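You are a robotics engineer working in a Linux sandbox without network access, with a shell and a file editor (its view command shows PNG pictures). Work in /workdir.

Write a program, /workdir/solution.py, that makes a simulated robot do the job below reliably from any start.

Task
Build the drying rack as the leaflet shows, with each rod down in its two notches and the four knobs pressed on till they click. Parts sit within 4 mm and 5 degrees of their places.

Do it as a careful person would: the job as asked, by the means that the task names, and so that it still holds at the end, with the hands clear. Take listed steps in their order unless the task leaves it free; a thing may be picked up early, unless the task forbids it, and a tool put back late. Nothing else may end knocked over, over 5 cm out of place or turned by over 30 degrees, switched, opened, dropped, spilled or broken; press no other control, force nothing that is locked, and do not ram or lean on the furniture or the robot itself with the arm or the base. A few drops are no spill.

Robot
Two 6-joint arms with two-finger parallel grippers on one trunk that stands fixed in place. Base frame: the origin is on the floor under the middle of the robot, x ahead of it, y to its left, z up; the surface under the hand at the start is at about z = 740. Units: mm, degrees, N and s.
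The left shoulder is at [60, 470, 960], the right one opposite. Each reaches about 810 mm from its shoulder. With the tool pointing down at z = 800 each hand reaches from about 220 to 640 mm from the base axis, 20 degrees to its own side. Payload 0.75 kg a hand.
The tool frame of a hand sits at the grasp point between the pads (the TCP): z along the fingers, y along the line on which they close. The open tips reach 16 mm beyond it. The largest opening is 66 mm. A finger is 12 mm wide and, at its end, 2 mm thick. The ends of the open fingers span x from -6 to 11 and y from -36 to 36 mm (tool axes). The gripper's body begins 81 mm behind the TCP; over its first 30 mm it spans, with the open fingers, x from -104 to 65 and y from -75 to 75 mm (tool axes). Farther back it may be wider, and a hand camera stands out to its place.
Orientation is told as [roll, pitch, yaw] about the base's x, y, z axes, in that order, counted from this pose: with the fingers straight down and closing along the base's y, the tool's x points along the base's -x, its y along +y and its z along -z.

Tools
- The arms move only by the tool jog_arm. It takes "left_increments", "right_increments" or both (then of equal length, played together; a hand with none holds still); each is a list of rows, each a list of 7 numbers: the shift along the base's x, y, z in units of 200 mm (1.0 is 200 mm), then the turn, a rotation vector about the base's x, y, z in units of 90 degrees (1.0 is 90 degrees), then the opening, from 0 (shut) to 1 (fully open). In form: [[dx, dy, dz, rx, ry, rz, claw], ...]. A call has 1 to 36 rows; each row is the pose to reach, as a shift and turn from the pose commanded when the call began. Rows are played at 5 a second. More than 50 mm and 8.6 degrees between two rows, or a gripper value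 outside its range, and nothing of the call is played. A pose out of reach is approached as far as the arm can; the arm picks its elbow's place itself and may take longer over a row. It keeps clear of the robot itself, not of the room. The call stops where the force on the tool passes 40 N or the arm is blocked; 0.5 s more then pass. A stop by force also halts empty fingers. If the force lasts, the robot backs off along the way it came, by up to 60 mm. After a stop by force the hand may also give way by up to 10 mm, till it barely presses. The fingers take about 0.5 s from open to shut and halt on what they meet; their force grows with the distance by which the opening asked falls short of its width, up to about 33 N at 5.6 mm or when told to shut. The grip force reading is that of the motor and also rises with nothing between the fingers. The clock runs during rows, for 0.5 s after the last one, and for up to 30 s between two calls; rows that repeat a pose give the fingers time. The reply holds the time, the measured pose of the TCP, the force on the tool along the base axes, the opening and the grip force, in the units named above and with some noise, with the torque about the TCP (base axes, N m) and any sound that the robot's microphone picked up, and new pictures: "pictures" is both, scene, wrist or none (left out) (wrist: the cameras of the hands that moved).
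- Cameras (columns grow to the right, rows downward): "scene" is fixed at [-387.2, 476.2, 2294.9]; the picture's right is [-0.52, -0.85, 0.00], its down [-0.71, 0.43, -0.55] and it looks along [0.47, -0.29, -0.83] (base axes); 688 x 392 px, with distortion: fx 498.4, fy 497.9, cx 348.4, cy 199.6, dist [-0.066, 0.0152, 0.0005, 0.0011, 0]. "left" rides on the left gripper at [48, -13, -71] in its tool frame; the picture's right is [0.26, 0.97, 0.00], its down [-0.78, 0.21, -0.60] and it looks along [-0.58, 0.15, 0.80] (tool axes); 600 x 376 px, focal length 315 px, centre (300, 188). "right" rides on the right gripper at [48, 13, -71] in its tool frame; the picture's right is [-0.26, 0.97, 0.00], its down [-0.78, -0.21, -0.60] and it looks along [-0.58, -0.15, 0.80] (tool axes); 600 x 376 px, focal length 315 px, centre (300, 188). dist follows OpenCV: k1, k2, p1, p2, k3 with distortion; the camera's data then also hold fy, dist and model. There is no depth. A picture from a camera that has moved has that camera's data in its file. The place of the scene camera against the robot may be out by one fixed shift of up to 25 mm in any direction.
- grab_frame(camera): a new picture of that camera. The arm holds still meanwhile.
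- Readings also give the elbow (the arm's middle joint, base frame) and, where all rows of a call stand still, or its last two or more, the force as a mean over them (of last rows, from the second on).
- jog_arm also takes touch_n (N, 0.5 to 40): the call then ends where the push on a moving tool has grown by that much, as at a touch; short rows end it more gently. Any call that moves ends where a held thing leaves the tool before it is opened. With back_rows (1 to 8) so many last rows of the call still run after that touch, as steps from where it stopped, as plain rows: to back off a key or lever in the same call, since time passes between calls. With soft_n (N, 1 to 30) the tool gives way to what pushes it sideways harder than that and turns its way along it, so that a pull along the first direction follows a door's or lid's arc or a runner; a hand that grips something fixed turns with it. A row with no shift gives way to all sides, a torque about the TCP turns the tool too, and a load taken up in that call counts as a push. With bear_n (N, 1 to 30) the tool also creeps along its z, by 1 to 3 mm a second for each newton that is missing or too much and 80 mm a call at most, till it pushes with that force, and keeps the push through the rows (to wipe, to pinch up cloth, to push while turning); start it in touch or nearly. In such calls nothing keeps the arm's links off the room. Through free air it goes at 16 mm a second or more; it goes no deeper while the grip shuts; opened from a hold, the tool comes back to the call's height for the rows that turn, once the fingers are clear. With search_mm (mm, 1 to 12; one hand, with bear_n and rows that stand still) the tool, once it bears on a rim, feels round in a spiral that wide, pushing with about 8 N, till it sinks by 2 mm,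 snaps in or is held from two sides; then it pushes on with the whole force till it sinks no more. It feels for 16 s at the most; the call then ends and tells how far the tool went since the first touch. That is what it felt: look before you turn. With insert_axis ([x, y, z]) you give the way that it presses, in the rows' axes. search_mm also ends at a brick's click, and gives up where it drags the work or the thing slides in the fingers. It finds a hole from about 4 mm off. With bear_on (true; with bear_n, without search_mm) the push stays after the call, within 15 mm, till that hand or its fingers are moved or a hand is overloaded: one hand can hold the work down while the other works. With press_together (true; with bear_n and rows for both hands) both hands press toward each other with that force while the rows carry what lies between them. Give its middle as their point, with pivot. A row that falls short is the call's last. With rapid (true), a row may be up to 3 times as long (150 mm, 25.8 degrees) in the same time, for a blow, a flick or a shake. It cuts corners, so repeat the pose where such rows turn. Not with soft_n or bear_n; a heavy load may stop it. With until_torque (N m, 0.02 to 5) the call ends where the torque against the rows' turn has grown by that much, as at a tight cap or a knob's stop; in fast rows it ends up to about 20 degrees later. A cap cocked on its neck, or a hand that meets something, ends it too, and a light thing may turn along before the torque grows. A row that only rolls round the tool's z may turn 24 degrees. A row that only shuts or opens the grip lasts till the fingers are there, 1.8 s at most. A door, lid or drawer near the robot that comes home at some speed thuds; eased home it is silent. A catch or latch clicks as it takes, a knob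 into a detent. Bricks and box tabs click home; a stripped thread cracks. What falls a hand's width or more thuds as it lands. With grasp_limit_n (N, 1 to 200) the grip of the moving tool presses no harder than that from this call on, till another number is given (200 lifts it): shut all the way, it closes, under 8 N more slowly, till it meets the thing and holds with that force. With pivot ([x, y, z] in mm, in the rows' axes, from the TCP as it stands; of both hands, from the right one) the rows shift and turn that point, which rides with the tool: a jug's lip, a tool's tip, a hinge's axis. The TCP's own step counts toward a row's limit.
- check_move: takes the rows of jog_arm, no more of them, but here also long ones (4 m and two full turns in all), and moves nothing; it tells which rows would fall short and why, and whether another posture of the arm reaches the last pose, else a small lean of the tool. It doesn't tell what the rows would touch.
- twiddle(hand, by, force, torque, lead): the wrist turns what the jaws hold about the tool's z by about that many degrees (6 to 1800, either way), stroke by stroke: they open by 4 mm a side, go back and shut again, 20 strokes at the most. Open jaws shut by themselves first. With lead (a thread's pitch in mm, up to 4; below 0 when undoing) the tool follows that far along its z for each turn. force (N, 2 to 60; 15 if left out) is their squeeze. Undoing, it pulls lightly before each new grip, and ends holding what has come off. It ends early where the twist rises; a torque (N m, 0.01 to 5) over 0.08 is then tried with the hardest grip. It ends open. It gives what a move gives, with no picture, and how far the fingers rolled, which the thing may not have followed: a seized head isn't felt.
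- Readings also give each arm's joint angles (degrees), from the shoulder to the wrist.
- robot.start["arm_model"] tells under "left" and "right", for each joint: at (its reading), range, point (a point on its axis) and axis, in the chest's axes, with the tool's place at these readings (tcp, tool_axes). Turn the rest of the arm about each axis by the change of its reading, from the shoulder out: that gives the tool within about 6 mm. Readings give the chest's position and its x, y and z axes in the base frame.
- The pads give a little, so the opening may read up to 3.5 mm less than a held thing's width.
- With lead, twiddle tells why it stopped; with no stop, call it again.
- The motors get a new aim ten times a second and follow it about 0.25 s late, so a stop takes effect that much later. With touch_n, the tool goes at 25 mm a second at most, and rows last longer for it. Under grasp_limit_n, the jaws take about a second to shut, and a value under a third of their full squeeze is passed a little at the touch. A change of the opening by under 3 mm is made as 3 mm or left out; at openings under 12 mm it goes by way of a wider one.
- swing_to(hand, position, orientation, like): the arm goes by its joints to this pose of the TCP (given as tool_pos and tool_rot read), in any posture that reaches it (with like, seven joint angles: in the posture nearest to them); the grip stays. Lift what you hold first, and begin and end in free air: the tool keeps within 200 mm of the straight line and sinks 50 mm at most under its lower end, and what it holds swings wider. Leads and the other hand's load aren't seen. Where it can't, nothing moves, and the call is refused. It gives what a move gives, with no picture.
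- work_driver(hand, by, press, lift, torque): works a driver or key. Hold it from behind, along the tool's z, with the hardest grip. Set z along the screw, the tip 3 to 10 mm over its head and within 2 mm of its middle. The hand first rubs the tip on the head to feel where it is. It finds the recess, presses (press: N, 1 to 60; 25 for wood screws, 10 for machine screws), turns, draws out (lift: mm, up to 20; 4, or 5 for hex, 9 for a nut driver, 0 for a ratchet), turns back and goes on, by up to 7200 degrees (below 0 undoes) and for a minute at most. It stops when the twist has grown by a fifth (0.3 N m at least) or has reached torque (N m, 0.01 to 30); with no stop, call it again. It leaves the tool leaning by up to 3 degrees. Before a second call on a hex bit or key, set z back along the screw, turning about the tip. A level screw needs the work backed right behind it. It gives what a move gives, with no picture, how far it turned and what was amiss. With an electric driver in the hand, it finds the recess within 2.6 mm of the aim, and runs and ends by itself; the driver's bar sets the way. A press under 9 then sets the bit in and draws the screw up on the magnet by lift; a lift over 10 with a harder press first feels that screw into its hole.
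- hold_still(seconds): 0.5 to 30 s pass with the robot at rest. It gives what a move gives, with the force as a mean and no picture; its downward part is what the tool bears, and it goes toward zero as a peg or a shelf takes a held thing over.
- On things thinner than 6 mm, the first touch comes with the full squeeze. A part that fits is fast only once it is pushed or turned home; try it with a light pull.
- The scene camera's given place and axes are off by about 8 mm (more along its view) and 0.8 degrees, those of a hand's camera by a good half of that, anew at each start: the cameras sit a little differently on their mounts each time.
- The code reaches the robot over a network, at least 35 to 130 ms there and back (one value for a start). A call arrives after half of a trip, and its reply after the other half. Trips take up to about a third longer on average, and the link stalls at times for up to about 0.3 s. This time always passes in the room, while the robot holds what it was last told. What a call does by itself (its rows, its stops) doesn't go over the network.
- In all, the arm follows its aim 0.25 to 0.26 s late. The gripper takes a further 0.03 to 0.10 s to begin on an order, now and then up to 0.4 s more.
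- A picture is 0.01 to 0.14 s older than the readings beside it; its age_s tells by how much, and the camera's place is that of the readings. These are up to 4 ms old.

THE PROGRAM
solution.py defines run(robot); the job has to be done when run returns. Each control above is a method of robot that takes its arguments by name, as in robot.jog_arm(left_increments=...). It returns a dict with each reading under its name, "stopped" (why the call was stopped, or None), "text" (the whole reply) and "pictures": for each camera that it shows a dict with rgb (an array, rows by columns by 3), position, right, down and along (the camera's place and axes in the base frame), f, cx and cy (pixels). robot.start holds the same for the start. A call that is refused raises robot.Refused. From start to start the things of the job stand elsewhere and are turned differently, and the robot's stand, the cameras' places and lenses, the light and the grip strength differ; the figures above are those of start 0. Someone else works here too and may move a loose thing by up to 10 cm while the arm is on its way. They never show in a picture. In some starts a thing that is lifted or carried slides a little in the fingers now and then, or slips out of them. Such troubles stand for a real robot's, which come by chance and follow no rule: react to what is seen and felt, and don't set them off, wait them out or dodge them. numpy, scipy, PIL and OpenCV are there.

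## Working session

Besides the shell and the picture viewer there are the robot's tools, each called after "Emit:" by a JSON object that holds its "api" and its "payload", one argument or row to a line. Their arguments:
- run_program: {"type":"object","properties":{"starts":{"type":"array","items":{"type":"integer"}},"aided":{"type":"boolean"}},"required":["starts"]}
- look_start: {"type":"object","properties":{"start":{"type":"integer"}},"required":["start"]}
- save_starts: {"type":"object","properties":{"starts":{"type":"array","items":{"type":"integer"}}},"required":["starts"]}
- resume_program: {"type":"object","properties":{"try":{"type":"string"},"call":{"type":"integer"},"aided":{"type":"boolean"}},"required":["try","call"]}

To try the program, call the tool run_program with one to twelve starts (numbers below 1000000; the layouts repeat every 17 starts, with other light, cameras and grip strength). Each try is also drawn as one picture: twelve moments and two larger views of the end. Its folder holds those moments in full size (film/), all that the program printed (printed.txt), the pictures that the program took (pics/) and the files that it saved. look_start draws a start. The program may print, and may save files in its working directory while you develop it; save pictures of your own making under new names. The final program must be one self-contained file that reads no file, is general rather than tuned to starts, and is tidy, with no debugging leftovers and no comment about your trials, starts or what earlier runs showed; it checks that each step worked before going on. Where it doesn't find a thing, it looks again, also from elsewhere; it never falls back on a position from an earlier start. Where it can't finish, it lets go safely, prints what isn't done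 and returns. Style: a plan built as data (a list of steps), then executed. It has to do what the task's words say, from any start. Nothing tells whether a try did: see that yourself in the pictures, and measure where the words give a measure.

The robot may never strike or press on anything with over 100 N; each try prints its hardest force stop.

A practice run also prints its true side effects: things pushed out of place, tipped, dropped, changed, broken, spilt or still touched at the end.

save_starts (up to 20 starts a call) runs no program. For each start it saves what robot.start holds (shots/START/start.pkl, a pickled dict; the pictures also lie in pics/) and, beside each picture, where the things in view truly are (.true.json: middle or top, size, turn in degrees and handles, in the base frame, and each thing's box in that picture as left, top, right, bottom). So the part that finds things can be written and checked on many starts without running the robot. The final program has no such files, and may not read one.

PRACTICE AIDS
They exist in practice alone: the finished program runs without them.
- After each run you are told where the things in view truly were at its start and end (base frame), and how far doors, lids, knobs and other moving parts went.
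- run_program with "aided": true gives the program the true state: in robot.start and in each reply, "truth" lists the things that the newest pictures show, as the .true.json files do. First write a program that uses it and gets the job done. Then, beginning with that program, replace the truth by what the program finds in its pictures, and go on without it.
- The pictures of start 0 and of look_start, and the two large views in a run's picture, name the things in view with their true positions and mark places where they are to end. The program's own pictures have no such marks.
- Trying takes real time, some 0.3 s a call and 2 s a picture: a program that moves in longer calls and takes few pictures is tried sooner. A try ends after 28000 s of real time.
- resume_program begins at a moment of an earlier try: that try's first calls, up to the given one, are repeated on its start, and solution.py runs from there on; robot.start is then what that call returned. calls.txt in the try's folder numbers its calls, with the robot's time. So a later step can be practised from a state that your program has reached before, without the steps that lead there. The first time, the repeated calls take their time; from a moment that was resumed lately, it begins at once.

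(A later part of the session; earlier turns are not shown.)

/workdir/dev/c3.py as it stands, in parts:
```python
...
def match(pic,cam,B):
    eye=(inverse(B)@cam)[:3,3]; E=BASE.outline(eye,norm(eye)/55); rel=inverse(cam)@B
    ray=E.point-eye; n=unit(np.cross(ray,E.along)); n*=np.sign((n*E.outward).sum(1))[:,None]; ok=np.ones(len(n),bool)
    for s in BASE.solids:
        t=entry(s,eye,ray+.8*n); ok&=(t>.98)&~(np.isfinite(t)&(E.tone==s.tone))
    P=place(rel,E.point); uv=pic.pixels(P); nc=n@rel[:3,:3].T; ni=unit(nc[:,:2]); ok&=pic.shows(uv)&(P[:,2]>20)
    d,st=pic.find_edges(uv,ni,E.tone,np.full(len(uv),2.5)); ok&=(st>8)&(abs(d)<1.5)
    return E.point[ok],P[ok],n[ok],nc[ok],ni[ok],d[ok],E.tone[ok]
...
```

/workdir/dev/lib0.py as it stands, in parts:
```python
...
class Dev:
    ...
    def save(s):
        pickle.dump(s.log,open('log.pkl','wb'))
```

View /workdir/runs/035_start614/film/06_802s.png

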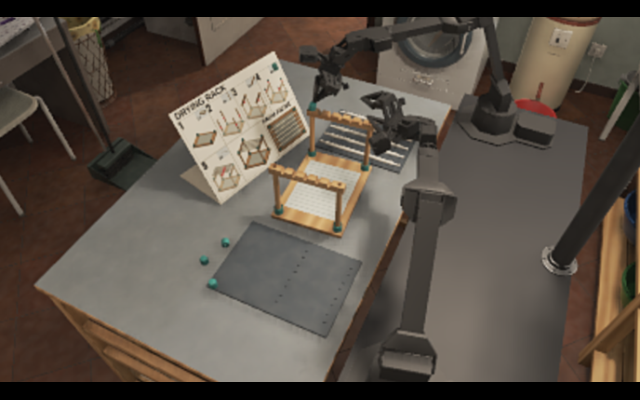

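```bash
cd /workdir && grep -n "^def \|^class \|    def " solution.py | sed -n 1,220p | awk -F: '{printf "%s:%s | ", $1, $2} END {print ""}' | sed 's/    def /./g; s/def //g; s/([^|]*|/ |/g' | fold -w 220
```

```text
29:class Mishap | 33:class Refusal | 39:unit | 44:norm | 48:turn | 53:turns | 57:turn_of | 61:angle | 65:turn_between | 69:heading | 73:bearing | 77:pose | 85:turned | 89:origin | 93:along | 100:inverse | 104:place | 108
:nudge | 113:shifted | 117:swung | 122:step_to | 126:lever | 133:in_axes | 140:spread | 145:orthonormal | 156:joined | 160:box | 165:cylinder | 169:balls | 174:class Scene | 177:.__init__ | 187:.hit | 209:.distance | 234
:line | 241:ring | 248:hole | 254:lathe_outline | 278:prism_outline | 299:class Turned | 303:.__init__ | 310:.outline | 317:class Rail | 324:.__init__ | 332:.outline | 339:class Base | 346:.__init__ | 351:.outline | 366:
class Leaflet | 374:.outline | 380:class Fingers | 391:.__init__ | 394:.at | 397:.hulls | 400:.outline | 431:class Picture | 434:.__init__ | 463:.pixels | 468:.read | 473:.shows | 478:.cover | 488:.sight | 508:.gradients
 | 517:.contrast | 531:.find_edges | 537:    .drops | 564:grope | 582:fit_outline | 623:plan_view | 642:footprint | 656:match_footprint | 696:links | 708:tool_at | 712:jacobian | 719:gravity | 730:load | 735:postures | 7
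54:nearest_posture | 762:awkwardness | 772:gripper_balls | 777:part_balls | 785:arm_balls | 807:class Arm | 810:.__init__ | 816:.posture | 819:.reading_for | 823:class Body | 826:.__init__ | 832:class World | 835:.__init
__ | 848:.locate | 863:.frame | 870:.relative | 875:.put | 881:.attach | 889:.loosen | 892:.sway | 902:.shake | 910:.read | 916:.update | 931:.assume | 938:.held | 941:.known | 944:.loose | 947:.forget | 952:.solids | 96
1:.play | 975:.develop | 990:.see | 1005:.see_fingers | 1024:.see_body | 1054:.find_base | 1070:.find_leaflet | 1085:.find_parts | 1104:.candidates | 1121:.try_part | 1158:grips | 1178:open_gap | 1182:spun | 1187:points_
along | 1192:fingers_floor | 1200:cheapest | 1205:backed | 1209:all_grips | 1214:passing_costs | 1227:passing_table | 1232:clearance | 1247:class Passage | 1250:.__init__ | 1256:.free | 1262:.straight | 1266:.near | 1270
:.detours | 1282:.wriggle | 1284:    .marks | 1306:.shortest | 1326:.find | 1341:class Planner | 1344:.__init__ | 1349:.obstacles | 1354:.carried | 1358:.rate | 1374:.best_for_each | 1382:.deliveries | 1388:.delivery | 1
393:.prospects | 1400:.pickups | 1409:.way_out | 1417:.meeting | 1453:.viewpoint | 1490:.route | 1506:class Driver | 1509:.__init__ | 1518:.call | 1528:.take_in | 1540:.signs | 1543:.tool | 1546:.look | 1554:.check | 156
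0:.swing | 1570:.regain_aim | 1577:.present_aim | 1580:.play | 1600:.follow | 1617:.travel | 1638:.slide | 1651:.settle | 1672:.set_gap | 1685:class Scout | 1688:.__init__ | 1691:.rest | 1696:.rest_both | 1700:.reach | 1
708:.look | 1720:.check_base | 1733:.views | 1747:.nearer_hand | 1750:.view_base | 1757:.seek_base | 1769:.get_bearings | 1791:.lost | 1795:.adopt | 1807:.survey | 1827:.look_round | 1837:.look_for_lost | 1849:.study | 1
884:alike | 1892:aligned | 1900:class Handler | 1903:.__init__ | 1907:.in_hand | 1910:.lose | 1914:.approach | 1925:.take | 1955:.centre_between_pads | 1962:.holds | 1966:.feel_grip | 1970:.check_grip | 1977:.available |
 1987:.options | 1999:.pick_up | 2014:.hand_over | 2032:.fetch | 2047:.carry | 2056:.watch | 2075:.lower | 2080:    .height | 2101:.let_go | 2110:.hover | 2123:.press | 2137:.straighten | 2155:.set_down | 2175:.get_clear
 | 2206:describe | 2210:class Builder | 2213:.__init__ | 2222:.left_to_do | 2225:.carry_out | 2237:.recover | 2256:.seat | 2260:    .fitted | 
```

```bash
cd /workdir && python3 - <<'E'
from PIL import Image, ImageDraw
names=['434_left','451_left','452_right','454_right','482_scene','483_scene','485_left','487_left','490_left']
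W,H=600,376
im=Image.new('RGB',(W*3,H*3))
for i,n in enumerate(names):
    a=Image.open(f'runs/035_start614/pics/{n}.png').convert('RGB').resize((W,H))
    ImageDraw.Draw(a).text((5,5),n,fill=(255,255,0))
    im.paste(a,((i%3)*W,(i//3)*H))
im.save('pics/stop614.png')
E
```

```text
(no output)
```

View /workdir/pics/stop614.png

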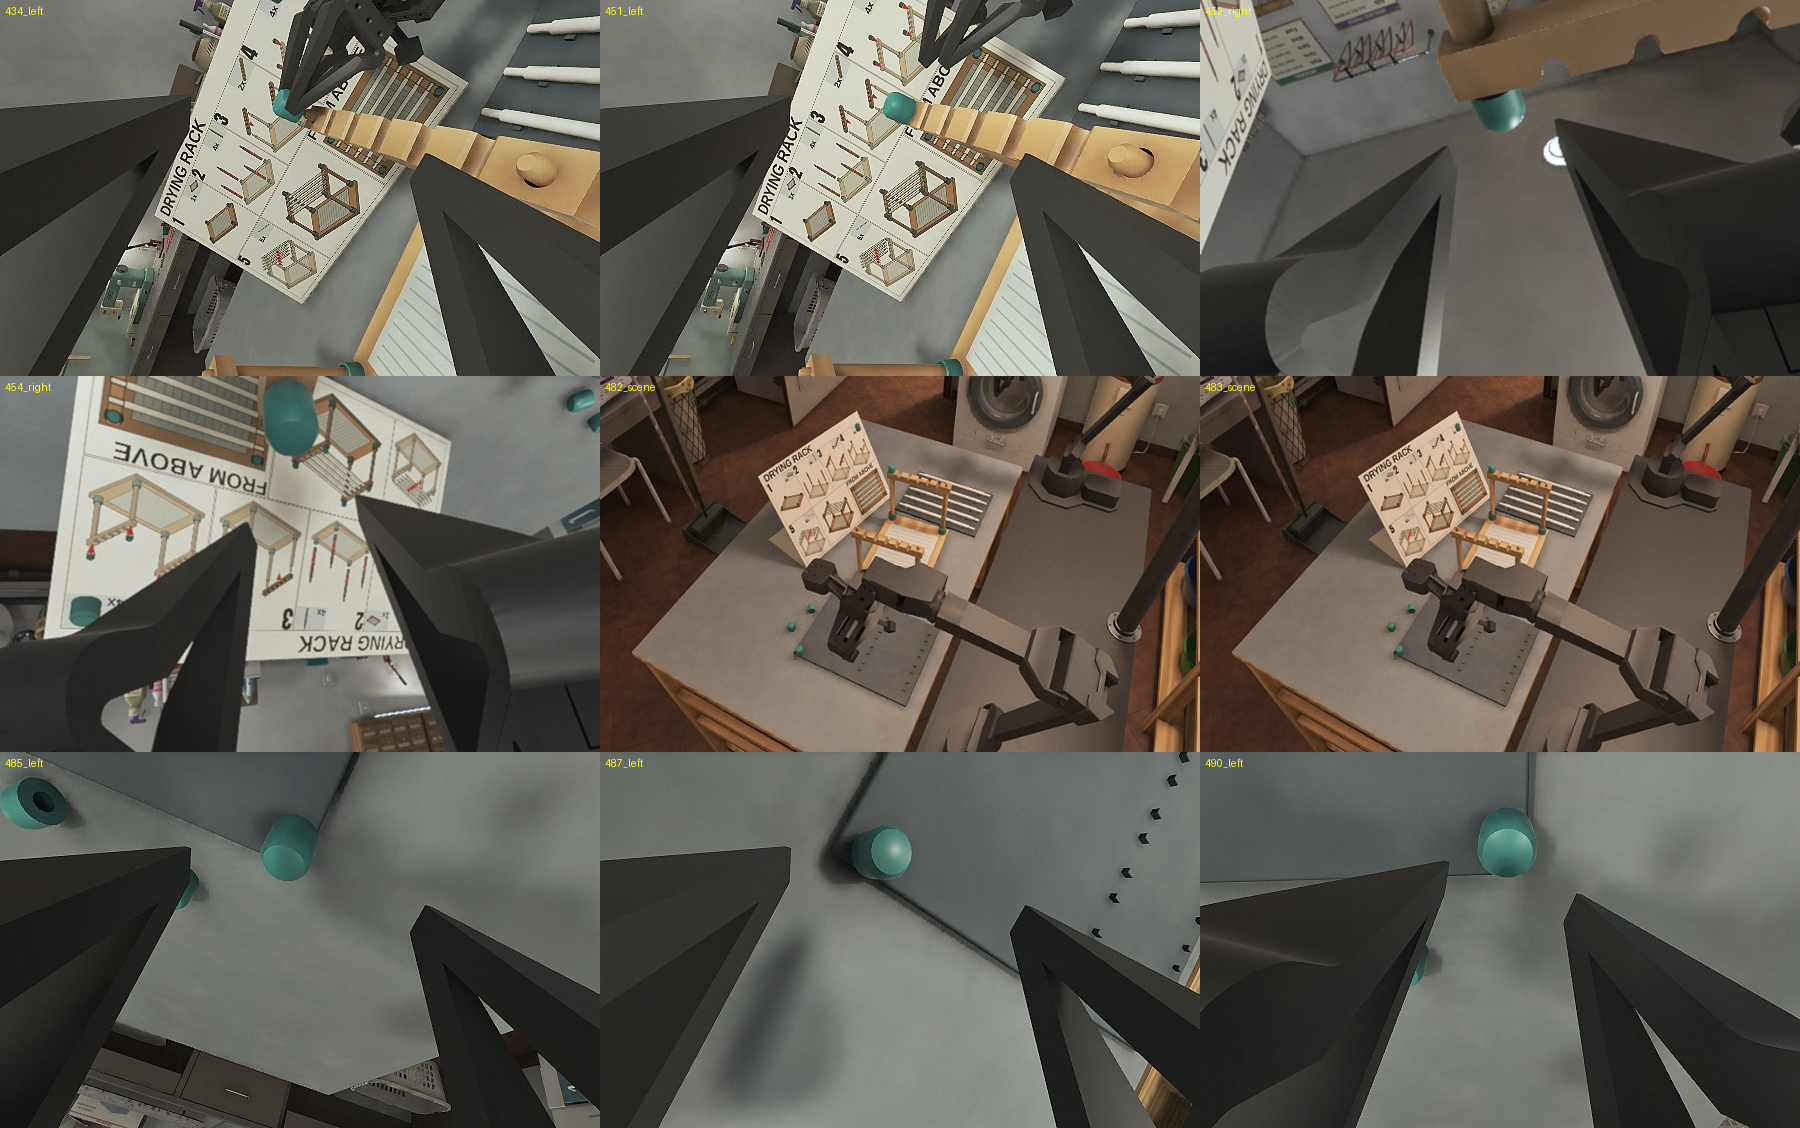

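```bash
cd /workdir && sed -n 2070,2468p solution.py
```

```text
                self.unseen = 0
                return
        self.unseen += 1
        raise Mishap(f"the other hand does not make out the {part.shape.name}")

    def lower(self, hand, goal, fitting):
        """Takes the tool down to a frame in short steps, harder where it sticks; gives the height left."""
        driver, clicks = self.driver, self.driver.clicks
        push, guided, left = 0.0, False, np.inf

        def height():
            return origin(driver.tool(hand) - goal)[2]

        for _ in range(26):
            before = height()
            if not guided and before < fitting.guide:
                guided, goal = True, shifted(goal, origin(driver.tool(hand) - goal) * [1, 1, 0])
            step = np.clip(before + 0.5, 0.5, 2.0 if push else 9.0 if guided else 5.0)
            driver.slide(hand, shifted(goal, Z * (before - step)), 2.5, push)
            self.feel_grip(hand)
            left = min(left, height())
            if driver.clicks > clicks or driver.force[hand] > HARDEST_PUSH:
                break
            if before - height() < 0.3 * step or left < 0.5:
                home = left < 1.5 and not fitting.clicks
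                if push >= (min(fitting.push, 6) if home or left > fitting.depth - 2 else fitting.push):
                    break
                push = min(push + (6 if driver.force[hand] < 22 else 3), fitting.push)
        driver.slide(hand, shifted(driver.tool(hand), Z * (left - height())))
        return left

    def let_go(self, hand, shape):
        world, driver, part = self.world, self.driver, self.world.held(hand)
        driver.set_gap(hand, open_gap(shape))
        world.shake(world.arms[hand], 0.5, 1.5)
        if part:
            world.attach(part, None)
            world.loosen(part, spread(2, 3))
        driver.slide(hand, backed(driver.tool(hand), BACK_OFF), 8.0)

    def hover(self, hand, knob, tools, costs, gap):
        """Brings a hand over the best of these tool frames at a fitted knob; gives that one."""
        scene = Scene(self.planner.obstacles(hand, other_arm=False, without=[knob]))
        reach_costs, joints = self.planner.rate(hand, tools, gap, scene, rise=RISE)
        best = np.argmin(reach_costs + costs)
        if not np.isfinite(reach_costs[best]):
            raise Mishap("the knob is out of reach")
        tool = inverse(self.world.base.frame) @ tools[best]
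        self.driver.set_gap(hand, max(gap, open_gap(KNOB)))
        self.scout.reach(hand, nearest_posture(hand, shifted(tools[best], Z * RISE), joints[best]))
        self.scout.look(hand)
        return self.world.base.frame @ tool

    def press(self, hand, knob, seat):
        """Presses a knob that sits loose on its tenon down with the shut fingertips."""
        driver = self.driver
        leans = np.array([pose(Z * KNOB.length / 2, turn(Y * lean) @ TOOL_DOWN) for lean in range(-45, 46, 15)])
        tools = (spun(KNOB, seat)[:, None] @ leans @ pose((-3.4, 0, -TIP))).reshape(-1, 4, 4)
        goal = self.hover(hand, knob, tools, 6 * tools[:, 2, 2], 0.0)
        driver.set_gap(hand, 0)
        over = shifted(goal, Z * (BY_FINGERTIPS.depth + 4))
        driver.slide(hand, over, 5.0)
        driver.settle(hand, over, [PAD], 1.5, 2.0)
        self.lower(hand, goal, BY_FINGERTIPS)
        driver.slide(hand, shifted(driver.tool(hand), Z * RISE))
        driver.set_gap(hand, open_gap(KNOB))

    def straighten(self, hand, knob, lean):
        """Stands up a post whose knob leans out this far: the fingers shut where the knob belongs."""
        world, driver = self.world, self.driver
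        seat, gap = pose(origin(world.frame(knob)) - lean), open_gap(KNOB) + 2 * norm(lean)
        tools = (spun(KNOB, seat)[:, None] @ GRIPS[KNOB].tool).reshape(-1, 4, 4)
        askew = 1 - (tools[:, :3, 1] @ unit(lean)) ** 2
        goal = self.hover(hand, knob, tools, 30 * askew + np.tile(GRIPS[KNOB].cost, len(SPINS)), gap)
        driver.slide(hand, goal, 6.0)
        driver.settle(hand, goal, [PAD], 0.8, 2.0)
        driver.set_gap(hand, 0)
        across = driver.tool(hand)[:3, 1]
        centred = shifted(world.frame(knob), across * (across @ origin(driver.tool(hand) - world.frame(knob))))
        world.sway(2.0, [SIDE[hand]])
        world.assume(knob, inverse(world.base.frame) @ centred, spread(1.0, 30))
        driver.set_gap(hand, gap)
        driver.slide(hand, shifted(driver.tool(hand), Z * RISE), 8.0)
        self.scout.look(hand)

    def set_down(self, part):
        """Lays a held part on a free spot of the table."""
        world, hand, shape = self.world, part.parent.hand, part.shape
        scene = Scene(self.planner.obstacles(hand, other_arm=False))
        goals = []
        for x, y, yaw, rest in itertools.product(range(320, 560, 70), range(200, 530, 40), (0, 90, 180, 270),
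                                                 shape.rests[:2 if shape is KNOB else 4]):
            frame = pose((x, SIDE[hand] * y, TABLE + shape.radius), turn(Z * yaw) @ rest)
            own = part_balls(shape, frame)
            if (scene.distance(own[:, :3], 50) > 45).all():
                goals.append(spun(shape, shifted(frame, Z * BOARD))[::2])
        if not goals:
            raise Mishap("there is no free place on the table")
        goal = self.carry(part, np.concatenate(goals), HOVER)
        self.lower(hand, shifted(goal, -Z * (BOARD + 1)) @ inverse(part.frame), ON_TABLE)
        self.let_go(hand, shape)
        self.unseen, part.studied = 0, False
        if self.scout.look(hand)[1].get(part, 0) < 0.6:
            self.lose(part, "has not stayed where it was laid")

    def get_clear(self, hand):
        """Frees a hand after a mishap: it opens if it is empty, and draws back from what is near."""
        world, driver, planner = self.world, self.driver, self.planner
        arm, part = world.arms[hand], world.held(hand)
        driver.regain_aim(hand)
        if not part and driver.claw[hand] == 0:
            driver.set_gap(hand, min(arm.gap + GRIP_ROOM, FULL_GAP))
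        tool, scene = driver.tool(hand), Scene(planner.obstacles(hand))
        ways = np.array([tool, shifted(tool, Z * RISE) if part else backed(tool, BACK_OFF)])
        joints = [nearest_posture(hand, way, arm.posture()) for way in ways]
        here, there = clearance(hand, joints, planner.carried(hand), scene)
        if (part or here < 15) and there > min(here, 15) - 1:
            driver.slide(hand, ways[1], 5.0)


# ---------------------------------------------------------------- the plan

Step = namedtuple("Step", "action shape spot hand", defaults=(None, None, None))
CORNERS = ((1, -1), (-1, -1), (1, 1), (-1, 1))
HAND_AT = {1: "left", -1: "right"}
TRIES_PER_STEP = 8
MOST_LEAN, MOST_MISFIT = 1.9, 3.5

PLAN = ([Step("get bearings"), Step("find the parts")]
        + [Step("fit", POST, corner, HAND_AT[corner[1]]) for corner in CORNERS]
        + [Step("fit", RAIL, side, HAND_AT[side]) for side in (-1, 1)]
        + [Step("fit", KNOB, corner, HAND_AT[corner[1]]) for corner in CORNERS]
        + [Step("fit", ROD, notch, "right") for notch in RAIL.NOTCHES[::-1]]
        + [Step("inspect the rack")])


def describe(step):
    return f"fit the {step.shape.name} at {step.spot}" if step.shape else step.action


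class Builder:
    """Carries out the steps of the plan and checks each."""

    def __init__(self, robot):
        self.world = World()
        self.planner = Planner(self.world)
        self.driver = Driver(robot, self.world, self.planner)
        self.scout = Scout(self.world, self.planner, self.driver)
        self.handler = Handler(self.world, self.planner, self.driver, self.scout)
        self.finished, self.fitted = set(), {}
        self.unsettled, self.clicks_before = False, 0

    def left_to_do(self):
        return [step for step in PLAN if step not in self.finished]

    def carry_out(self, step):
        if self.unsettled:
            self.recover()
        self.unsettled = True
        if step.action == "fit":
            self.fit(step)
        else:
            {"get bearings": self.scout.get_bearings, "find the parts": self.scout.survey,
             "inspect the rack": self.inspect}[step.action]()
        self.finished.add(step)
        self.unsettled = False

    def recover(self):
        """Gets both arms clear after a mishap, and finds out how things stand."""
        if self.world.base.frame is None:
            return
        self.world.sway(0.7)
        for hand in filter(self.world.held, HANDS):
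            if not self.handler.holds(hand):
                self.world.forget(self.world.held(hand))
        for hand in sorted(HANDS, key=lambda hand: self.world.held(hand) is not None):
            self.handler.get_clear(hand)
        self.scout.rest_both()
        self.scout.check_base()
        for hand in filter(self.world.held, HANDS):
            if self.handler.unseen > 1:
                self.handler.set_down(self.world.held(hand))
            else:
                self.handler.check_grip(hand)
        self.scout.look_for_lost()

    def seat(self, step):
        """The frame of a part in its place, and the points where it goes in."""
        base = self.world.base.frame

        def fitted(shape, spot):
            return self.world.frame(self.fitted[shape, spot])

        if step.shape is POST:
            socket = BASE.SOCKETS[step.spot]
            return base @ pose(socket + Z * (BASE.TOP + POST.length / 2)), place(base, [socket + Z * BASE.RIM])
        if step.shape is KNOB:
            tips = place(fitted(POST, step.spot), [Z * POST.length / 2])
            return pose(tips[0] + Z * 0.4, base[:3, :3]), tips
        if step.shape is RAIL:
            tips = np.array([place(fitted(POST, (end, step.spot)), Z * POST.length / 2) for end in (-1, 1)])
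            return pose(tips.mean(0) - Z * 20, turn(Z * bearing(tips[1] - tips[0]))), tips
        rails = [fitted(RAIL, side) for side in (-1, 1)]
        notches = np.array([place(rail, (step.spot * np.sign(rail[:3, 0] @ base[:3, 0]), 0, 4.8)) for rail in rails])
        return along(notches[1] - notches[0], notches.mean(0)), notches + 5 * Z

    def offsets(self, step, part):
        """The ways from their places to a part's ends and middle."""
        frame = self.world.frame(part)
        return points_along(part.shape, frame) - points_along(
            part.shape, aligned(part.shape, frame, self.seat(step)[0]))

    def misfit(self, step, part):
        return np.linalg.norm(self.offsets(step, part), axis=1).max()

    def line_up(self, step, part):
        """Brings a held part just over its seat, watched by the other hand; gives the tool's goal."""
        world, driver, depth = self.world, self.driver, FITTINGS[step.shape].depth

        def aim(height):
            seat, mouths = self.seat(step)
            tool = aligned(step.shape, world.frame(part), seat) @ inverse(part.frame)
            return shifted(tool, Z * (depth + height)), place(inverse(tool), mouths - Z * depth)

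        targets = [mouth + Z * height for mouth in self.seat(step)[1] for height in (2, HOVER + 2, HOVER + 14)]
        self.handler.watch(part, targets, 2, depth + HOVER)
        driver.slide(step.hand, aim(9)[0], 4.0)
        driver.slide(step.hand, aim(4)[0], 2.0)
        for _ in range(3):
            if self.scout.look(OTHER[step.hand])[1].get(part, 1.0) < 0.45:
                raise Mishap(f"the {step.shape.name} has shifted in the fingers")
            goal, points = aim(3)
            miss = place(goal, points) - place(driver.tool(step.hand), points)
            if np.linalg.norm(miss[:, :2], axis=1).max() < 0.9:
                break
            driver.settle(step.hand, goal, points, 0.7, 2.0)
        return aim(-depth)[0]

    def ease_in(self, step, rod):
        """Slides a rod whose shoulder has landed on a rail off it; gives the height left."""
        world, driver = self.world, self.driver
        for tries_left in (3, 2, 1, 0):
            world.loosen(rod, world.play(rod) / 10)
            self.scout.look(OTHER[step.hand])
            first, middle, last = self.offsets(step, rod)[:, 2]
            if max(first, last) < FITTINGS[ROD].slack or not tries_left:
                return max(first, last)
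            aside = shifted(driver.tool(step.hand), 2.0 * world.frame(rod)[:3, 2] * np.sign(first - last))
            driver.slide(step.hand, shifted(aside, 0.5 * Z), 0.8)
            self.handler.lower(step.hand, shifted(aside, -Z * middle), FITTINGS[ROD])
            world.sway(0.4)

    def let_down(self, step, part):
        """Lowers a held part into its seat; where it catches, it is lifted and lined up again."""
        world, driver, fitting = self.world, self.driver, FITTINGS[step.shape]
        for _ in range(3):
            self.handler.check_grip(step.hand)
            left = self.handler.lower(step.hand, self.line_up(step, part), fitting)
            world.loosen(world.base, world.play(world.base) / 25)
            world.sway(0.4, (-1, 1) if step.shape is ROD else [SIDE[step.hand]])
            if step.shape is ROD:
                left = self.ease_in(step, part)
            if left < fitting.slack or driver.clicks > self.clicks_before:
                return
            driver.slide(step.hand, shifted(driver.tool(step.hand), Z * (fitting.depth + HOVER - left)), 4.0)
        raise Mishap(f"the {step.shape.name} does not go in")

    def measure(self, step, part, doubt):
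        """Measures a part afresh, starting from its seat; tells whether it shows there."""
        world, seat = self.world, self.seat(step)[0]
        world.put(part, inverse(world.base.frame) @ seat, doubt, world.base)
        supports = []
        for hand in (OTHER[step.hand], step.hand):
            self.scout.rest(OTHER[hand])
            supports += [matches.get(part, 0) for _, matches in self.scout.views(
                hand, points_along(step.shape, seat), (170, 230, 300), (20, 35, 50), 3)]
            if max(supports, default=0) > 0.6:
                return True
        return False

    def check_seat(self, step, part):
        """Looks whether a part that has left the hand is in its seat, from more sides if in doubt."""
        world, limit = self.world, FITTINGS[step.shape].slack + 0.5
        world.put(part, inverse(world.base.frame) @ self.seat(step)[0], spread(1.0, 1.0), world.base)
        watched, own = (self.scout.look(hand)[1].get(part, 0) for hand in (OTHER[step.hand], step.hand))
        plain = watched > 0.6 and max(watched, own) > 0.75 and self.misfit(step, part) < limit - 0.8
        if plain or self.driver.clicks > self.clicks_before:
            return
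        if not self.measure(step, part, spread(2.0, 2.0)):
            self.handler.lose(part, "is not in its seat")
        if self.misfit(step, part) > limit:
            world.attach(part, None)
            part.astray = True
            raise Mishap(f"the {step.shape.name} does not sit right")

    def lean(self, corner):
        """How far the knob at a corner stands to the side of its socket."""
        socket = place(self.world.base.frame, BASE.SOCKETS[corner])
        return (origin(self.world.frame(self.fitted[KNOB, corner])) - socket) * [1, 1, 0]

    def true_up(self):
        """Stands up the posts that have been pushed to lean; tells whether there were any."""
        for count in range(4):
            corner = max(CORNERS, key=lambda corner: norm(self.lean(corner)))
            if norm(self.lean(corner)) < MOST_LEAN:
                return count > 0
            if self.handler.in_hand():
                self.handler.set_down(self.handler.in_hand())
            self.scout.rest(HAND_AT[-corner[1]])
            self.handler.straighten(HAND_AT[corner[1]], self.fitted[KNOB, corner], self.lean(corner))
        return True

    def put_in(self, step):
        """Fetches a part, leaves it in its seat and checks that it sits there."""
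        handler, hand, fitting = self.handler, step.hand, FITTINGS[step.shape]
        self.scout.check_base()
        if step.shape is ROD and self.true_up():
            self.scout.rest_both()
        part = handler.fetch(step.shape, hand, alike(step.shape, self.seat(step)[0]))
        self.scout.check_base()
        handler.carry(part, alike(step.shape, self.seat(step)[0]), fitting.depth + HOVER)
        self.clicks_before = self.driver.clicks
        try:
            self.let_down(step, part)
        except Mishap:
            if handler.holds(hand) and self.misfit(step, part) > fitting.slack:
                raise
        handler.let_go(hand, step.shape)
        self.check_seat(step, part)
        if step.shape is POST:
            upright = inverse(self.world.base.frame) @ self.seat(step)[0]
            self.world.assume(part, pose(origin(upright), part.frame[:3, :3]), spread((30, 30, 0.1), 30))
        self.fitted[step.shape, step.spot] = part

    def fit(self, step):
        if (step.shape, step.spot) not in self.fitted:
            self.put_in(step)
        if step.shape is KNOB and self.driver.clicks == self.clicks_before:
            self.handler.press(step.hand, self.fitted[KNOB, step.spot], self.seat(step)[0])
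            if self.driver.clicks == self.clicks_before:
                raise Mishap("the knob has not clicked")
        self.scout.rest_both(OTHER[step.hand])

    def look_over(self):
        """Measures the whole rack with both hands; gives how well each part matched at best."""
        world, supports = self.world, Counter()
        world.sway(0.5)
        for part in self.fitted.values():
            world.loosen(part, world.play(part) / 40)
        for hand in HANDS:
            self.scout.rest(OTHER[hand])
            targets = place(world.base.frame, [(x, y * SIDE[hand], 200) for x in (-90, 0, 90) for y in (0, 130)])
            for _, matches in self.scout.views(hand, targets, (230, 300), (20, 35, 50), 3, 40.0):
                supports |= Counter(matches)
        return supports

    def inspect(self):
        """Checks every part; leaning posts are stood up, and a rod out of its notches is laid in again."""
        world, supports = self.world, self.look_over()
        if self.true_up():
            supports = self.look_over()
        for step in (step for step in PLAN if step.shape):
            part = self.fitted[step.shape, step.spot]
            if supports[part] > 0.6 and self.misfit(step, part) < MOST_MISFIT - 0.5:
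                continue
            if not self.measure(step, part, world.play(part) / 4) or self.misfit(step, part) > MOST_MISFIT:
                if step.shape is ROD:
                    self.finished.remove(step)
                    world.forget(self.fitted.pop((ROD, step.spot)))
                raise Mishap(f"the {step.shape.name} at {step.spot} is out of its place")
        self.scout.rest_both()

    def give_up(self):
        """Lays down what a hand still holds, and gets the hands clear."""
        for _ in range(3):
            try:
                self.recover()
                if self.handler.in_hand():
                    self.handler.set_down(self.handler.in_hand())
                    self.scout.rest_both()
                return
            except Mishap as mishap:
                print("While letting go:", mishap)


def run(robot):
    builder, tries = Builder(robot), Counter()
    while builder.left_to_do() and tries[builder.left_to_do()[0]] < TRIES_PER_STEP:
        step = builder.left_to_do()[0]
        tries[step] += 1
        try:
            builder.carry_out(step)
        except (Mishap, np.linalg.LinAlgError) as mishap:
            print(f"Trying again to {describe(step)}: {mishap}")
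    if builder.left_to_do():
        builder.give_up()
        print("Not done:", "; ".join(map(describe, builder.left_to_do())))
    else:
        print("The rack is built.")
```

```bash
cd /workdir && sed -n 1500,1685p solution.py; cat dev/check.py
```

```text
BAND, BAND_PER_LOAD = np.array([0.11, 0.15, 0.12, 0.15, 0.2, 0.15]), np.array([0, 0.09, 0.09, 0, 0, 0])
SCATTER = 0.13
TOUCH = 12.0
JOINT_SETS = np.array(list(itertools.product((0.0, 1.0), repeat=6)))


class Driver:
    """Moves the arms to true poses, making up for their errors, and takes the pictures."""

    def __init__(self, robot, world, planner):
        self.robot, self.world, self.planner = robot, world, planner
        self.aim = dict.fromkeys(HANDS)
        self.claw = dict.fromkeys(HANDS, 1.0)
        self.push = dict.fromkeys(HANDS, 0.0)
        self.force = dict.fromkeys(HANDS, 0.0)
        self.clicks = 0
        self.take_in(robot.start)

    def call(self, control, **arguments):
        try:
            reply = getattr(self.robot, control)(**arguments)
        except self.robot.Refused as refusal:
            raise Refusal(f"{control} was refused: {refusal}") from None
        self.clicks += bool(re.search(r"heard.*(snap|click)", reply.get("text", "")))
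        if "time_s" in reply:
            self.take_in(reply)
        return reply

    def take_in(self, reply):
        """Reads the joints, and refines them by the tool's pose, which is told more finely."""
        for hand, arm in self.world.arms.items():
            joints = np.array(reply[f"{hand}_joint angles"])[READ_JOINTS] * self.signs(hand)
            rotation = Rotation.from_euler("xyz", reply[f"{hand}_tool_rot"], degrees=True).as_matrix()
            miss = step_to(tool_at(hand, joints), pose(reply[f"{hand}_tool_pos"], rotation @ TOOL_DOWN))
            rates = jacobian(hand, joints)
            joints += np.linalg.solve(rates.T @ rates + 0.5 * np.eye(6), rates.T @ miss)
            self.world.read(arm, joints, reply[f"{hand}_finger_gap"], self.push[hand])
            self.force[hand] = norm(reply[f"{hand}_contact_force"])

    @staticmethod
    def signs(hand):
        return np.array([-SIDE[hand], 1, 1, -SIDE[hand], 1, -SIDE[hand]])

    def tool(self, hand):
        return self.world.frame(self.world.arms[hand])

    def look(self, name):
        """Takes a picture and learns from it; gives it and how well each body matched."""
        picture = self.world.develop(name, self.call("grab_frame", camera=name)["pictures"][name])
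        matches = self.world.see(name, picture)
        if name in HANDS and self.world.arms[name].gap > FULL_GAP - 3:
            self.planner.lenses[name] = picture
        return picture, matches

    def check(self, hand, reply):
        if reply["stopped"]:
            self.aim[hand], self.push[hand] = None, 0.0
            self.take_in(reply)
            raise Mishap(f"the {hand} arm was stopped: {reply['stopped']}")

    def swing(self, hand, joints):
        """Sends the arm to these readings; after that its aim is known."""
        aim = joints - GIVE * gravity(hand, joints)
        tool = tool_at(hand, aim)
        angles = Rotation.from_matrix(tool[:3, :3] @ TOOL_DOWN).as_euler("xyz", degrees=True)
        reply = self.call("swing_to", hand=hand, position=origin(tool).tolist(), orientation=angles.tolist(),
                          like=np.insert(aim * self.signs(hand), 2, 0).tolist())
        self.aim[hand] = aim
        self.check(hand, reply)

    def regain_aim(self, hand):
        """Swings an arm whose aim is unknown to where it stands, if the robot allows it there."""
        joints = self.world.arms[hand].joints
        if self.aim[hand] is None and abs(joints[4]) > 5:
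            with contextlib.suppress(Refusal):
                self.swing(hand, joints)

    def present_aim(self, hand):
        return self.world.arms[hand].joints if self.aim[hand] is None else self.aim[hand]

    def play(self, hand, aims):
        """Sends these aims of the joints as rows, with more between them where needed."""
        rows = [self.present_aim(hand)]
        for aim in aims:
            step = step_to(tool_at(hand, rows[-1]), tool_at(hand, aim))
            count = int(max(norm(step[:3]) / 44, norm(step[3:]) / 7.8)) + 1
            rows += list(np.linspace(rows[-1], aim, count + 1)[1:])
        for first in range(0, len(rows) - 1, 36):
            batch = np.array(rows[first:first + 37])
            start, *tools = tool_at(hand, batch)
            steps = [step_to(start, tool) / [200, 200, 200, 90, 90, 90] for tool in tools]
            reply = self.call("jog_arm", pictures="none",
                              **{f"{hand}_increments": [[*step.tolist(), self.claw[hand]] for step in steps]})
            self.check(hand, reply)
            if np.abs(self.world.arms[hand].joints - batch[-1]).max() > 4 + self.push[hand] / 3:
                self.aim[hand] = None
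                return
        if self.aim[hand] is not None:
            self.aim[hand] = rows[-1]

    def follow(self, hand, path, push=0.0):
        """Takes the joints through these true postures, pushing down this hard at the end."""
        arm = self.world.arms[hand]
        pushes = np.linspace(self.push[hand], push, len(path) + 1)[1:]
        readings = np.array([arm.joints] + [arm.reading_for(*state) for state in zip(path, pushes)])
        idle = (np.ptp(readings, axis=0) < [0.025, 0.025, 0.03, 0.06, 0.06, 0.12]) & (push == self.push[hand] == 0)
        slack = self.present_aim(hand) - arm.joints + GIVE * arm.load
        aims = []
        for before, joints, force in zip(readings, readings[1:], pushes):
            torque = load(hand, joints, force)
            band = BAND + BAND_PER_LOAD * np.abs(torque)
            moving = (np.abs(joints - before) > 0.004) & ~idle
            slack = np.where(moving, np.sign(joints - before) * band, np.clip(slack, -band - 0.3, band + 0.3))
            aims.append(joints - GIVE * torque + slack)
        self.push[hand] = push
        self.play(hand, aims + aims[-1:] * 2)

    def travel(self, hand, goal, margin=16.0):
        """Goes to a true posture by a free route; tells whether it got there."""
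        arm = self.world.arms[hand]
        for _ in range(4):
            self.regain_aim(hand)
            route = self.planner.route(hand, goal, margin)
            if route is None:
                return False
            path, last = [], arm.posture()
            for posture in route:
                tools = tool_at(hand, np.linspace(last, posture, 9))
                steps = np.array([step_to(a, b) for a, b in zip(tools, tools[1:])])
                count = max(np.linalg.norm(steps[:, :3], axis=1).sum() / 36, np.abs(posture - last).max() / 9,
                            np.linalg.norm(steps[:, 3:], axis=1).sum() / 7)
                path += list(np.linspace(last, posture, int(count) + 2)[1:])
                last = posture
            self.follow(hand, path)
            if self.aim[hand] is not None:
                return True
        return False

    def slide(self, hand, goal, pace=10.0, push=0.0):
        """Takes the tool straight to this frame, by this many mm a row."""
        arm = self.world.arms[hand]
        start = tool_at(hand, arm.posture())
        step = step_to(self.tool(hand), goal)
        count = int(max(norm(step[:3]) / pace, norm(step[3:]) / 3, abs(push - self.push[hand]) / 3)) + 1
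        path = [arm.posture()]
        for share in np.arange(1, count + 1) / count:
            path.append(nearest_posture(hand, nudge(start, share * step), path[-1]))
        if np.abs(np.diff(path, axis=0)).max() > 25:
            raise Mishap(f"the {hand} wrist would have to flip over")
        self.follow(hand, path[1:], push)

    def settle(self, hand, goal, points, across, upright):
        """Corrects the tool till these points of it are this near to where the goal frame has them.

        Each joint that moves comes to rest a little off, so it moves as few as will do. A touch ends it."""
        arm = self.world.arms[hand]
        for _ in range(6):
            tool = self.tool(hand)
            miss, step = place(goal, points) - place(tool, points), step_to(tool, goal)
            if (np.linalg.norm(miss[:, :2], axis=1).max() < across and np.abs(miss[:, 2]).max() < upright
                    and norm(step[3:]) < 1.5):
                return
            weights = np.vstack([np.diag([1, 1, across / upright]) @ lever(tool[:3, :3] @ point)[:3]
                                 for point in points] + [np.eye(6)[3:] * across])
            rates = weights @ jacobian(hand, arm.posture()) * JOINT_SETS[1:, None]
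            moves = np.linalg.pinv(rates) @ weights @ step
            left = np.einsum("nij,nj->ni", rates, moves) - weights @ step
            best = ((left ** 2).sum(1) + SCATTER ** 2 * (rates ** 2).sum((1, 2))).argmin()
            self.follow(hand, [arm.posture() + np.clip(moves[best], -3, 3)])
            if self.force[hand] > TOUCH:
                return

    def set_gap(self, hand, gap):
        """Opens the fingers to this gap, or shuts them hard with 0."""
        if abs(gap / FULL_GAP - self.claw[hand]) > 0.01:
            self.claw[hand] = float(gap / FULL_GAP)
            self.play(hand, [self.present_aim(hand)] * 3)


# ---------------------------------------------------------------- looking round

RACK_TOP = TABLE + 180
CLEAR_MATCH = 0.78


class Scout:
# lines: start | base x y yaw | posts xy*4 | rails xy*2 | rods xy*5 | knobs xy*4   (heights were read off the lists)
import sys,numpy as np
G=[[(x,y) for x in(-90,90) for y in(-130,130)],[(0,-130),(0,130)],[(x,0) for x in(-64,-32,0,32,64)]]; G.append(G[0])
for l in sys.stdin:
    if not l.strip(): continue
    s,b,*g=[np.array(p.split(),float) for p in l.split('|')]; g=[p.reshape(-1,2) for p in g]
    def errs(yaw):
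        a=np.radians(yaw+90); R=np.array([[np.cos(a),-np.sin(a)],[np.sin(a),np.cos(a)]]); out=[]
        for p,q in zip(g,G):
            d=np.linalg.norm(((p-b[:2])@R)[:,None]-np.array(q),axis=2); assert len(set(d.argmin(1)))==len(q); out.append(d.min(1))
        return out
    yaw=min(b[2]+np.linspace(-.5,.5,21),key=lambda y:(errs(y)[0]**2).sum())
    print(int(s[0]),*[f'{n} {e.max():.1f}' for n,e in zip(('posts','rails','rods','knobs'),errs(yaw))])
```

```bash
cd /workdir && python3 - <<'E'
import os,re
from PIL import Image, ImageDraw
d='runs/035_start623'
calls=[l.split() for l in open(d+'/calls.txt') if re.match(r'\d+ ',l)]
grabs=[c for c in calls if c[-1]=='grab_frame']
pics=sorted(p for p in os.listdir(d+'/pics') if p.endswith('.png') and not p.startswith('000'))
print(len(grabs),len(pics))
sel=[(g,p) for g,p in zip(grabs,pics) if 245<=int(g[0])<=335]
print([(g[0],g[1],p) for g,p in sel])
W,H=450,282
cols=4
im=Image.new('RGB',(W*cols,H*((len(sel)+cols-1)//cols)))
for i,(g,p) in enumerate(sel):
    a=Image.open(f'{d}/pics/{p}').convert('RGB').resize((W,H))
    dr=ImageDraw.Draw(a); dr.rectangle((0,0,190,14),fill=0); dr.text((3,1),f'call {g[0]} {g[1]}s {p}',fill=(255,255,0))
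    im.paste(a,((i%cols)*W,(i//cols)*H))
im.save('pics/slip623.png'); print(im.size)
E
```

```text
281 281
[('251', '473.4', '282_right.png'), ('252', '473.5', '283_left.png'), ('256', '487.9', '288_scene.png'), ('259', '496.6', '291_left.png'), ('261', '498.4', '293_left.png'), ('268', '509.4', '300_scene.png'), ('271', '515.9', '303_left.png'), ('273', '520.7', '305_left.png'), ('275', '524.9', '307_left.png'), ('277', '530.1', '309_left.png'), ('279', '537.5', '312_left.png'), ('281', '541.9', '314_left.png'), ('283', '545.9', '316_scene.png'), ('286', '551.4', '319_left.png'), ('288', '553.3', '321_left.png'), ('292', '558.6', '325_left.png'), ('294', '565.2', '327_left.png'), ('296', '569.2', '329_right.png'), ('299', '573.5', '332_right.png'), ('301', '575.5', '335_right.png'), ('312', '589.3', '346_right.png'), ('314', '593.5', '348_scene.png'), ('319', '601.3', '353_right.png'), ('322', '606.5', '356_left.png'), ('324', '611.5', '358_left.png'), ('327', '614.8', '361_left.png'), ('334', '622.1', '368_left.png')]
(1800, 1974)
```

View /workdir/pics/slip623.png

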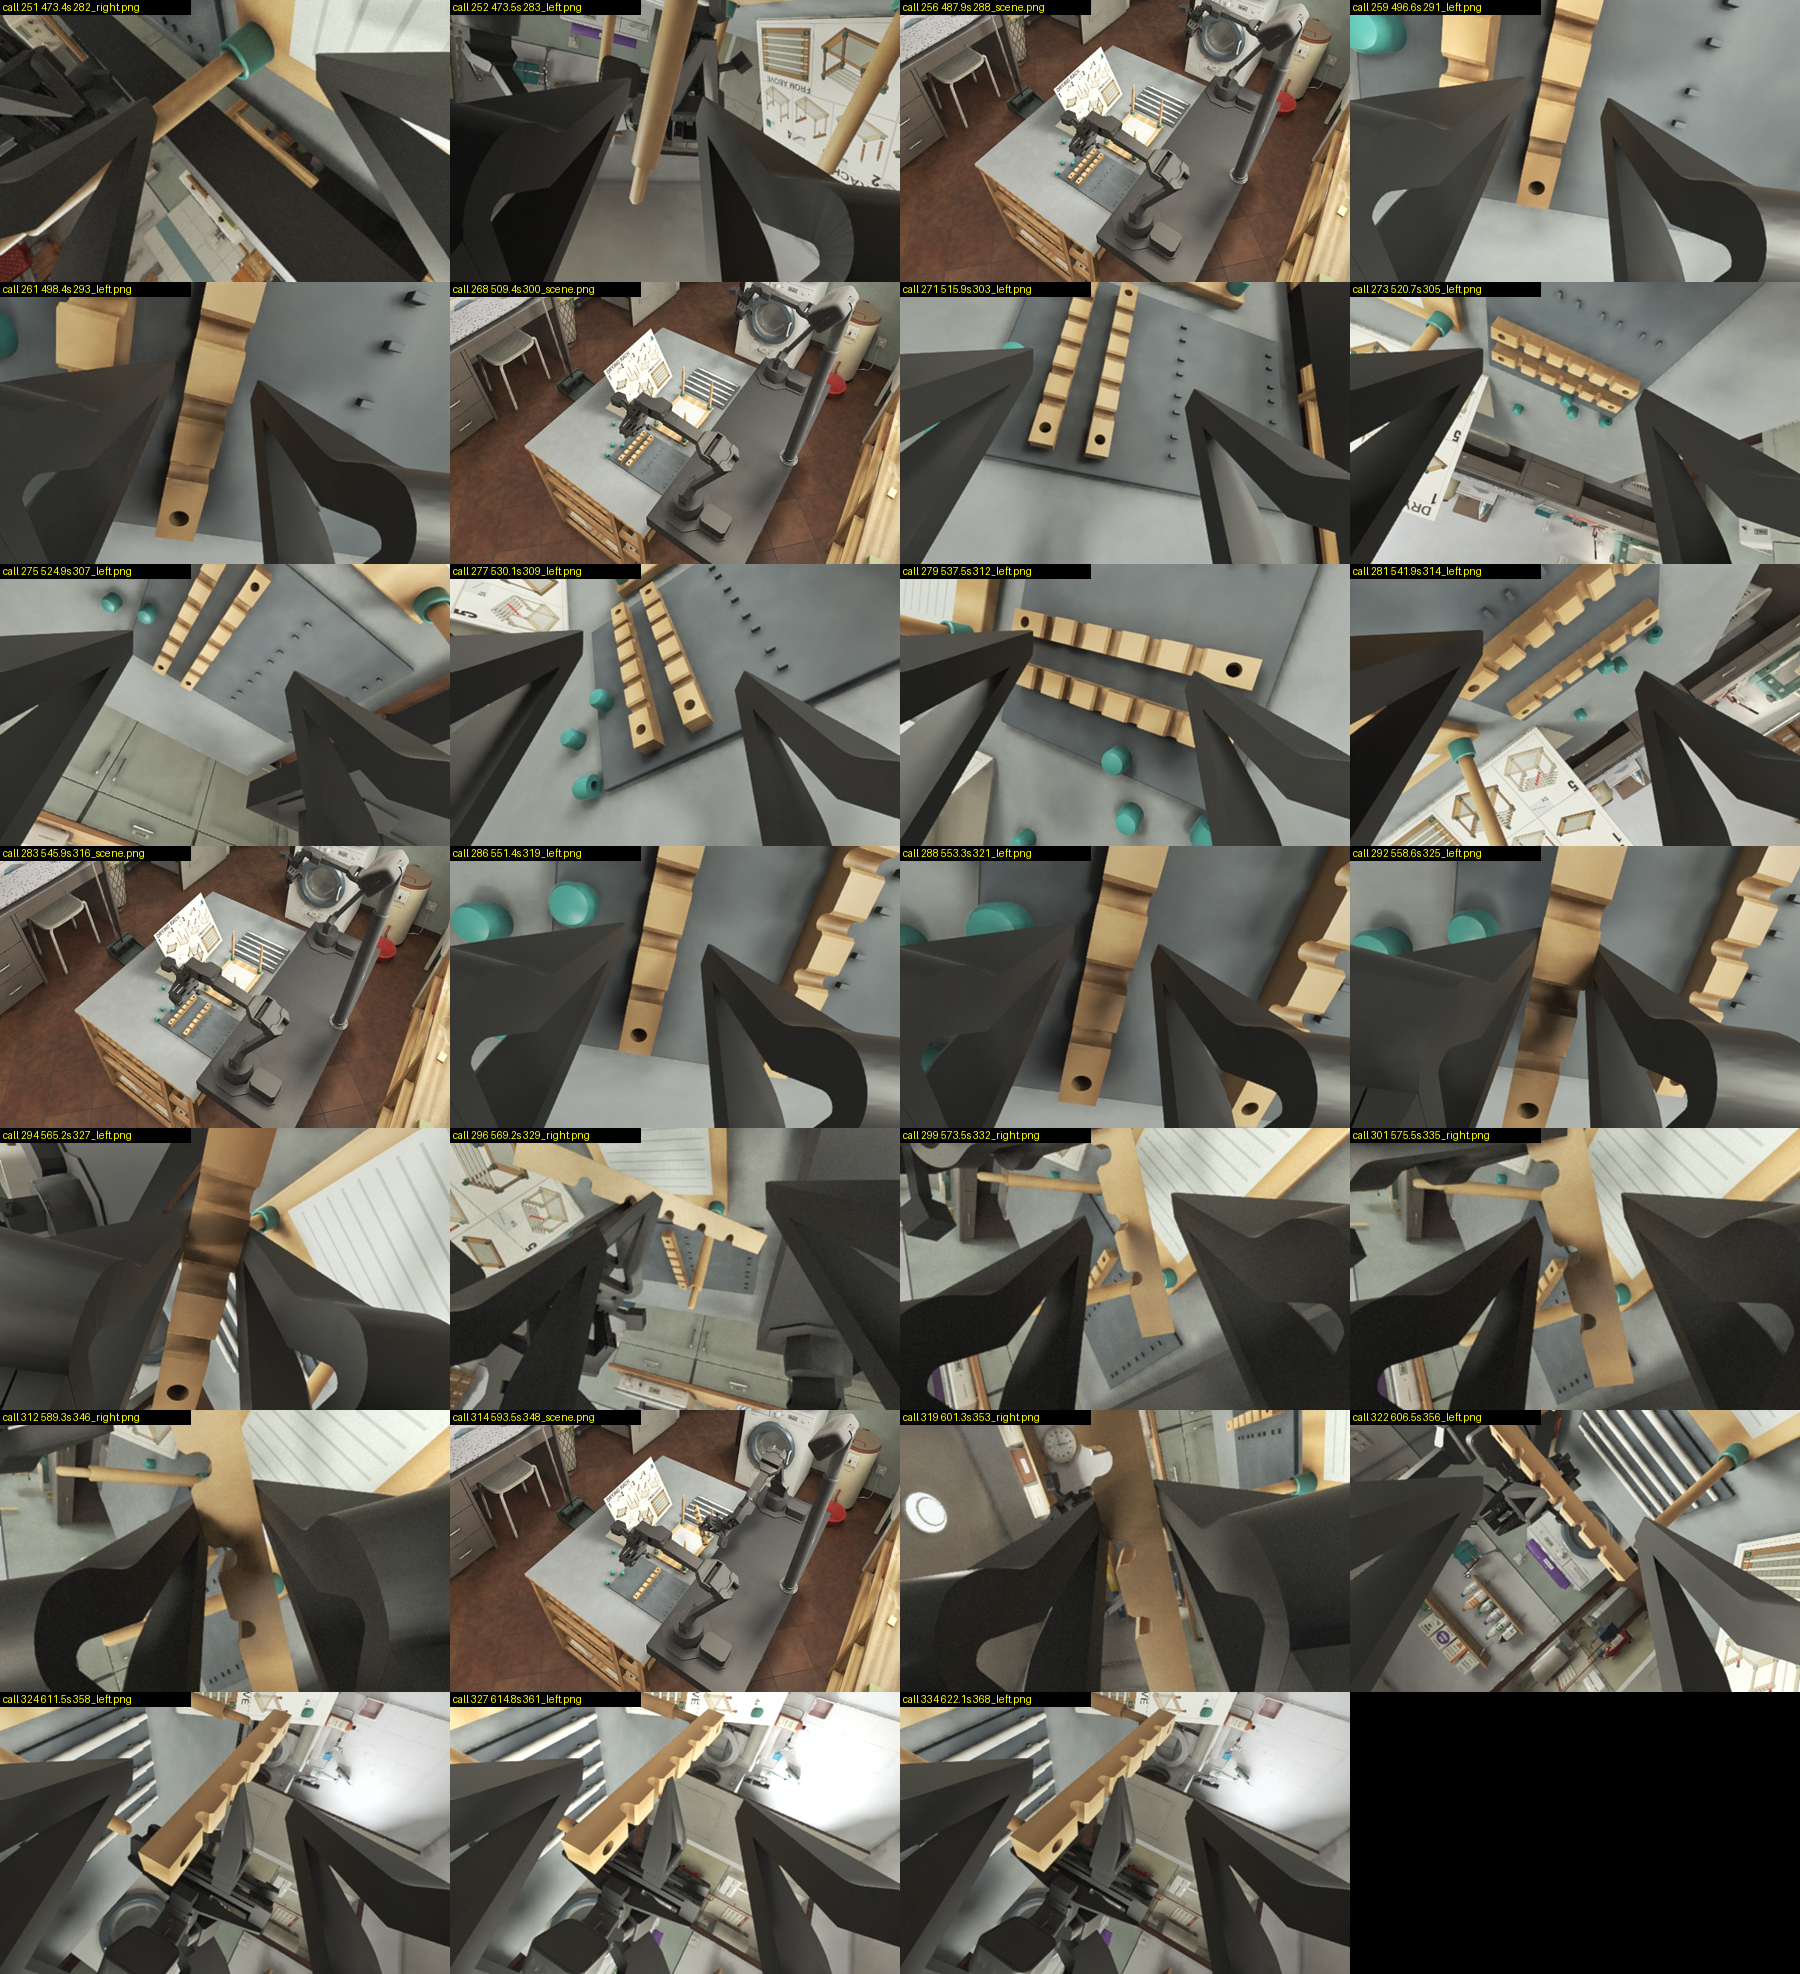

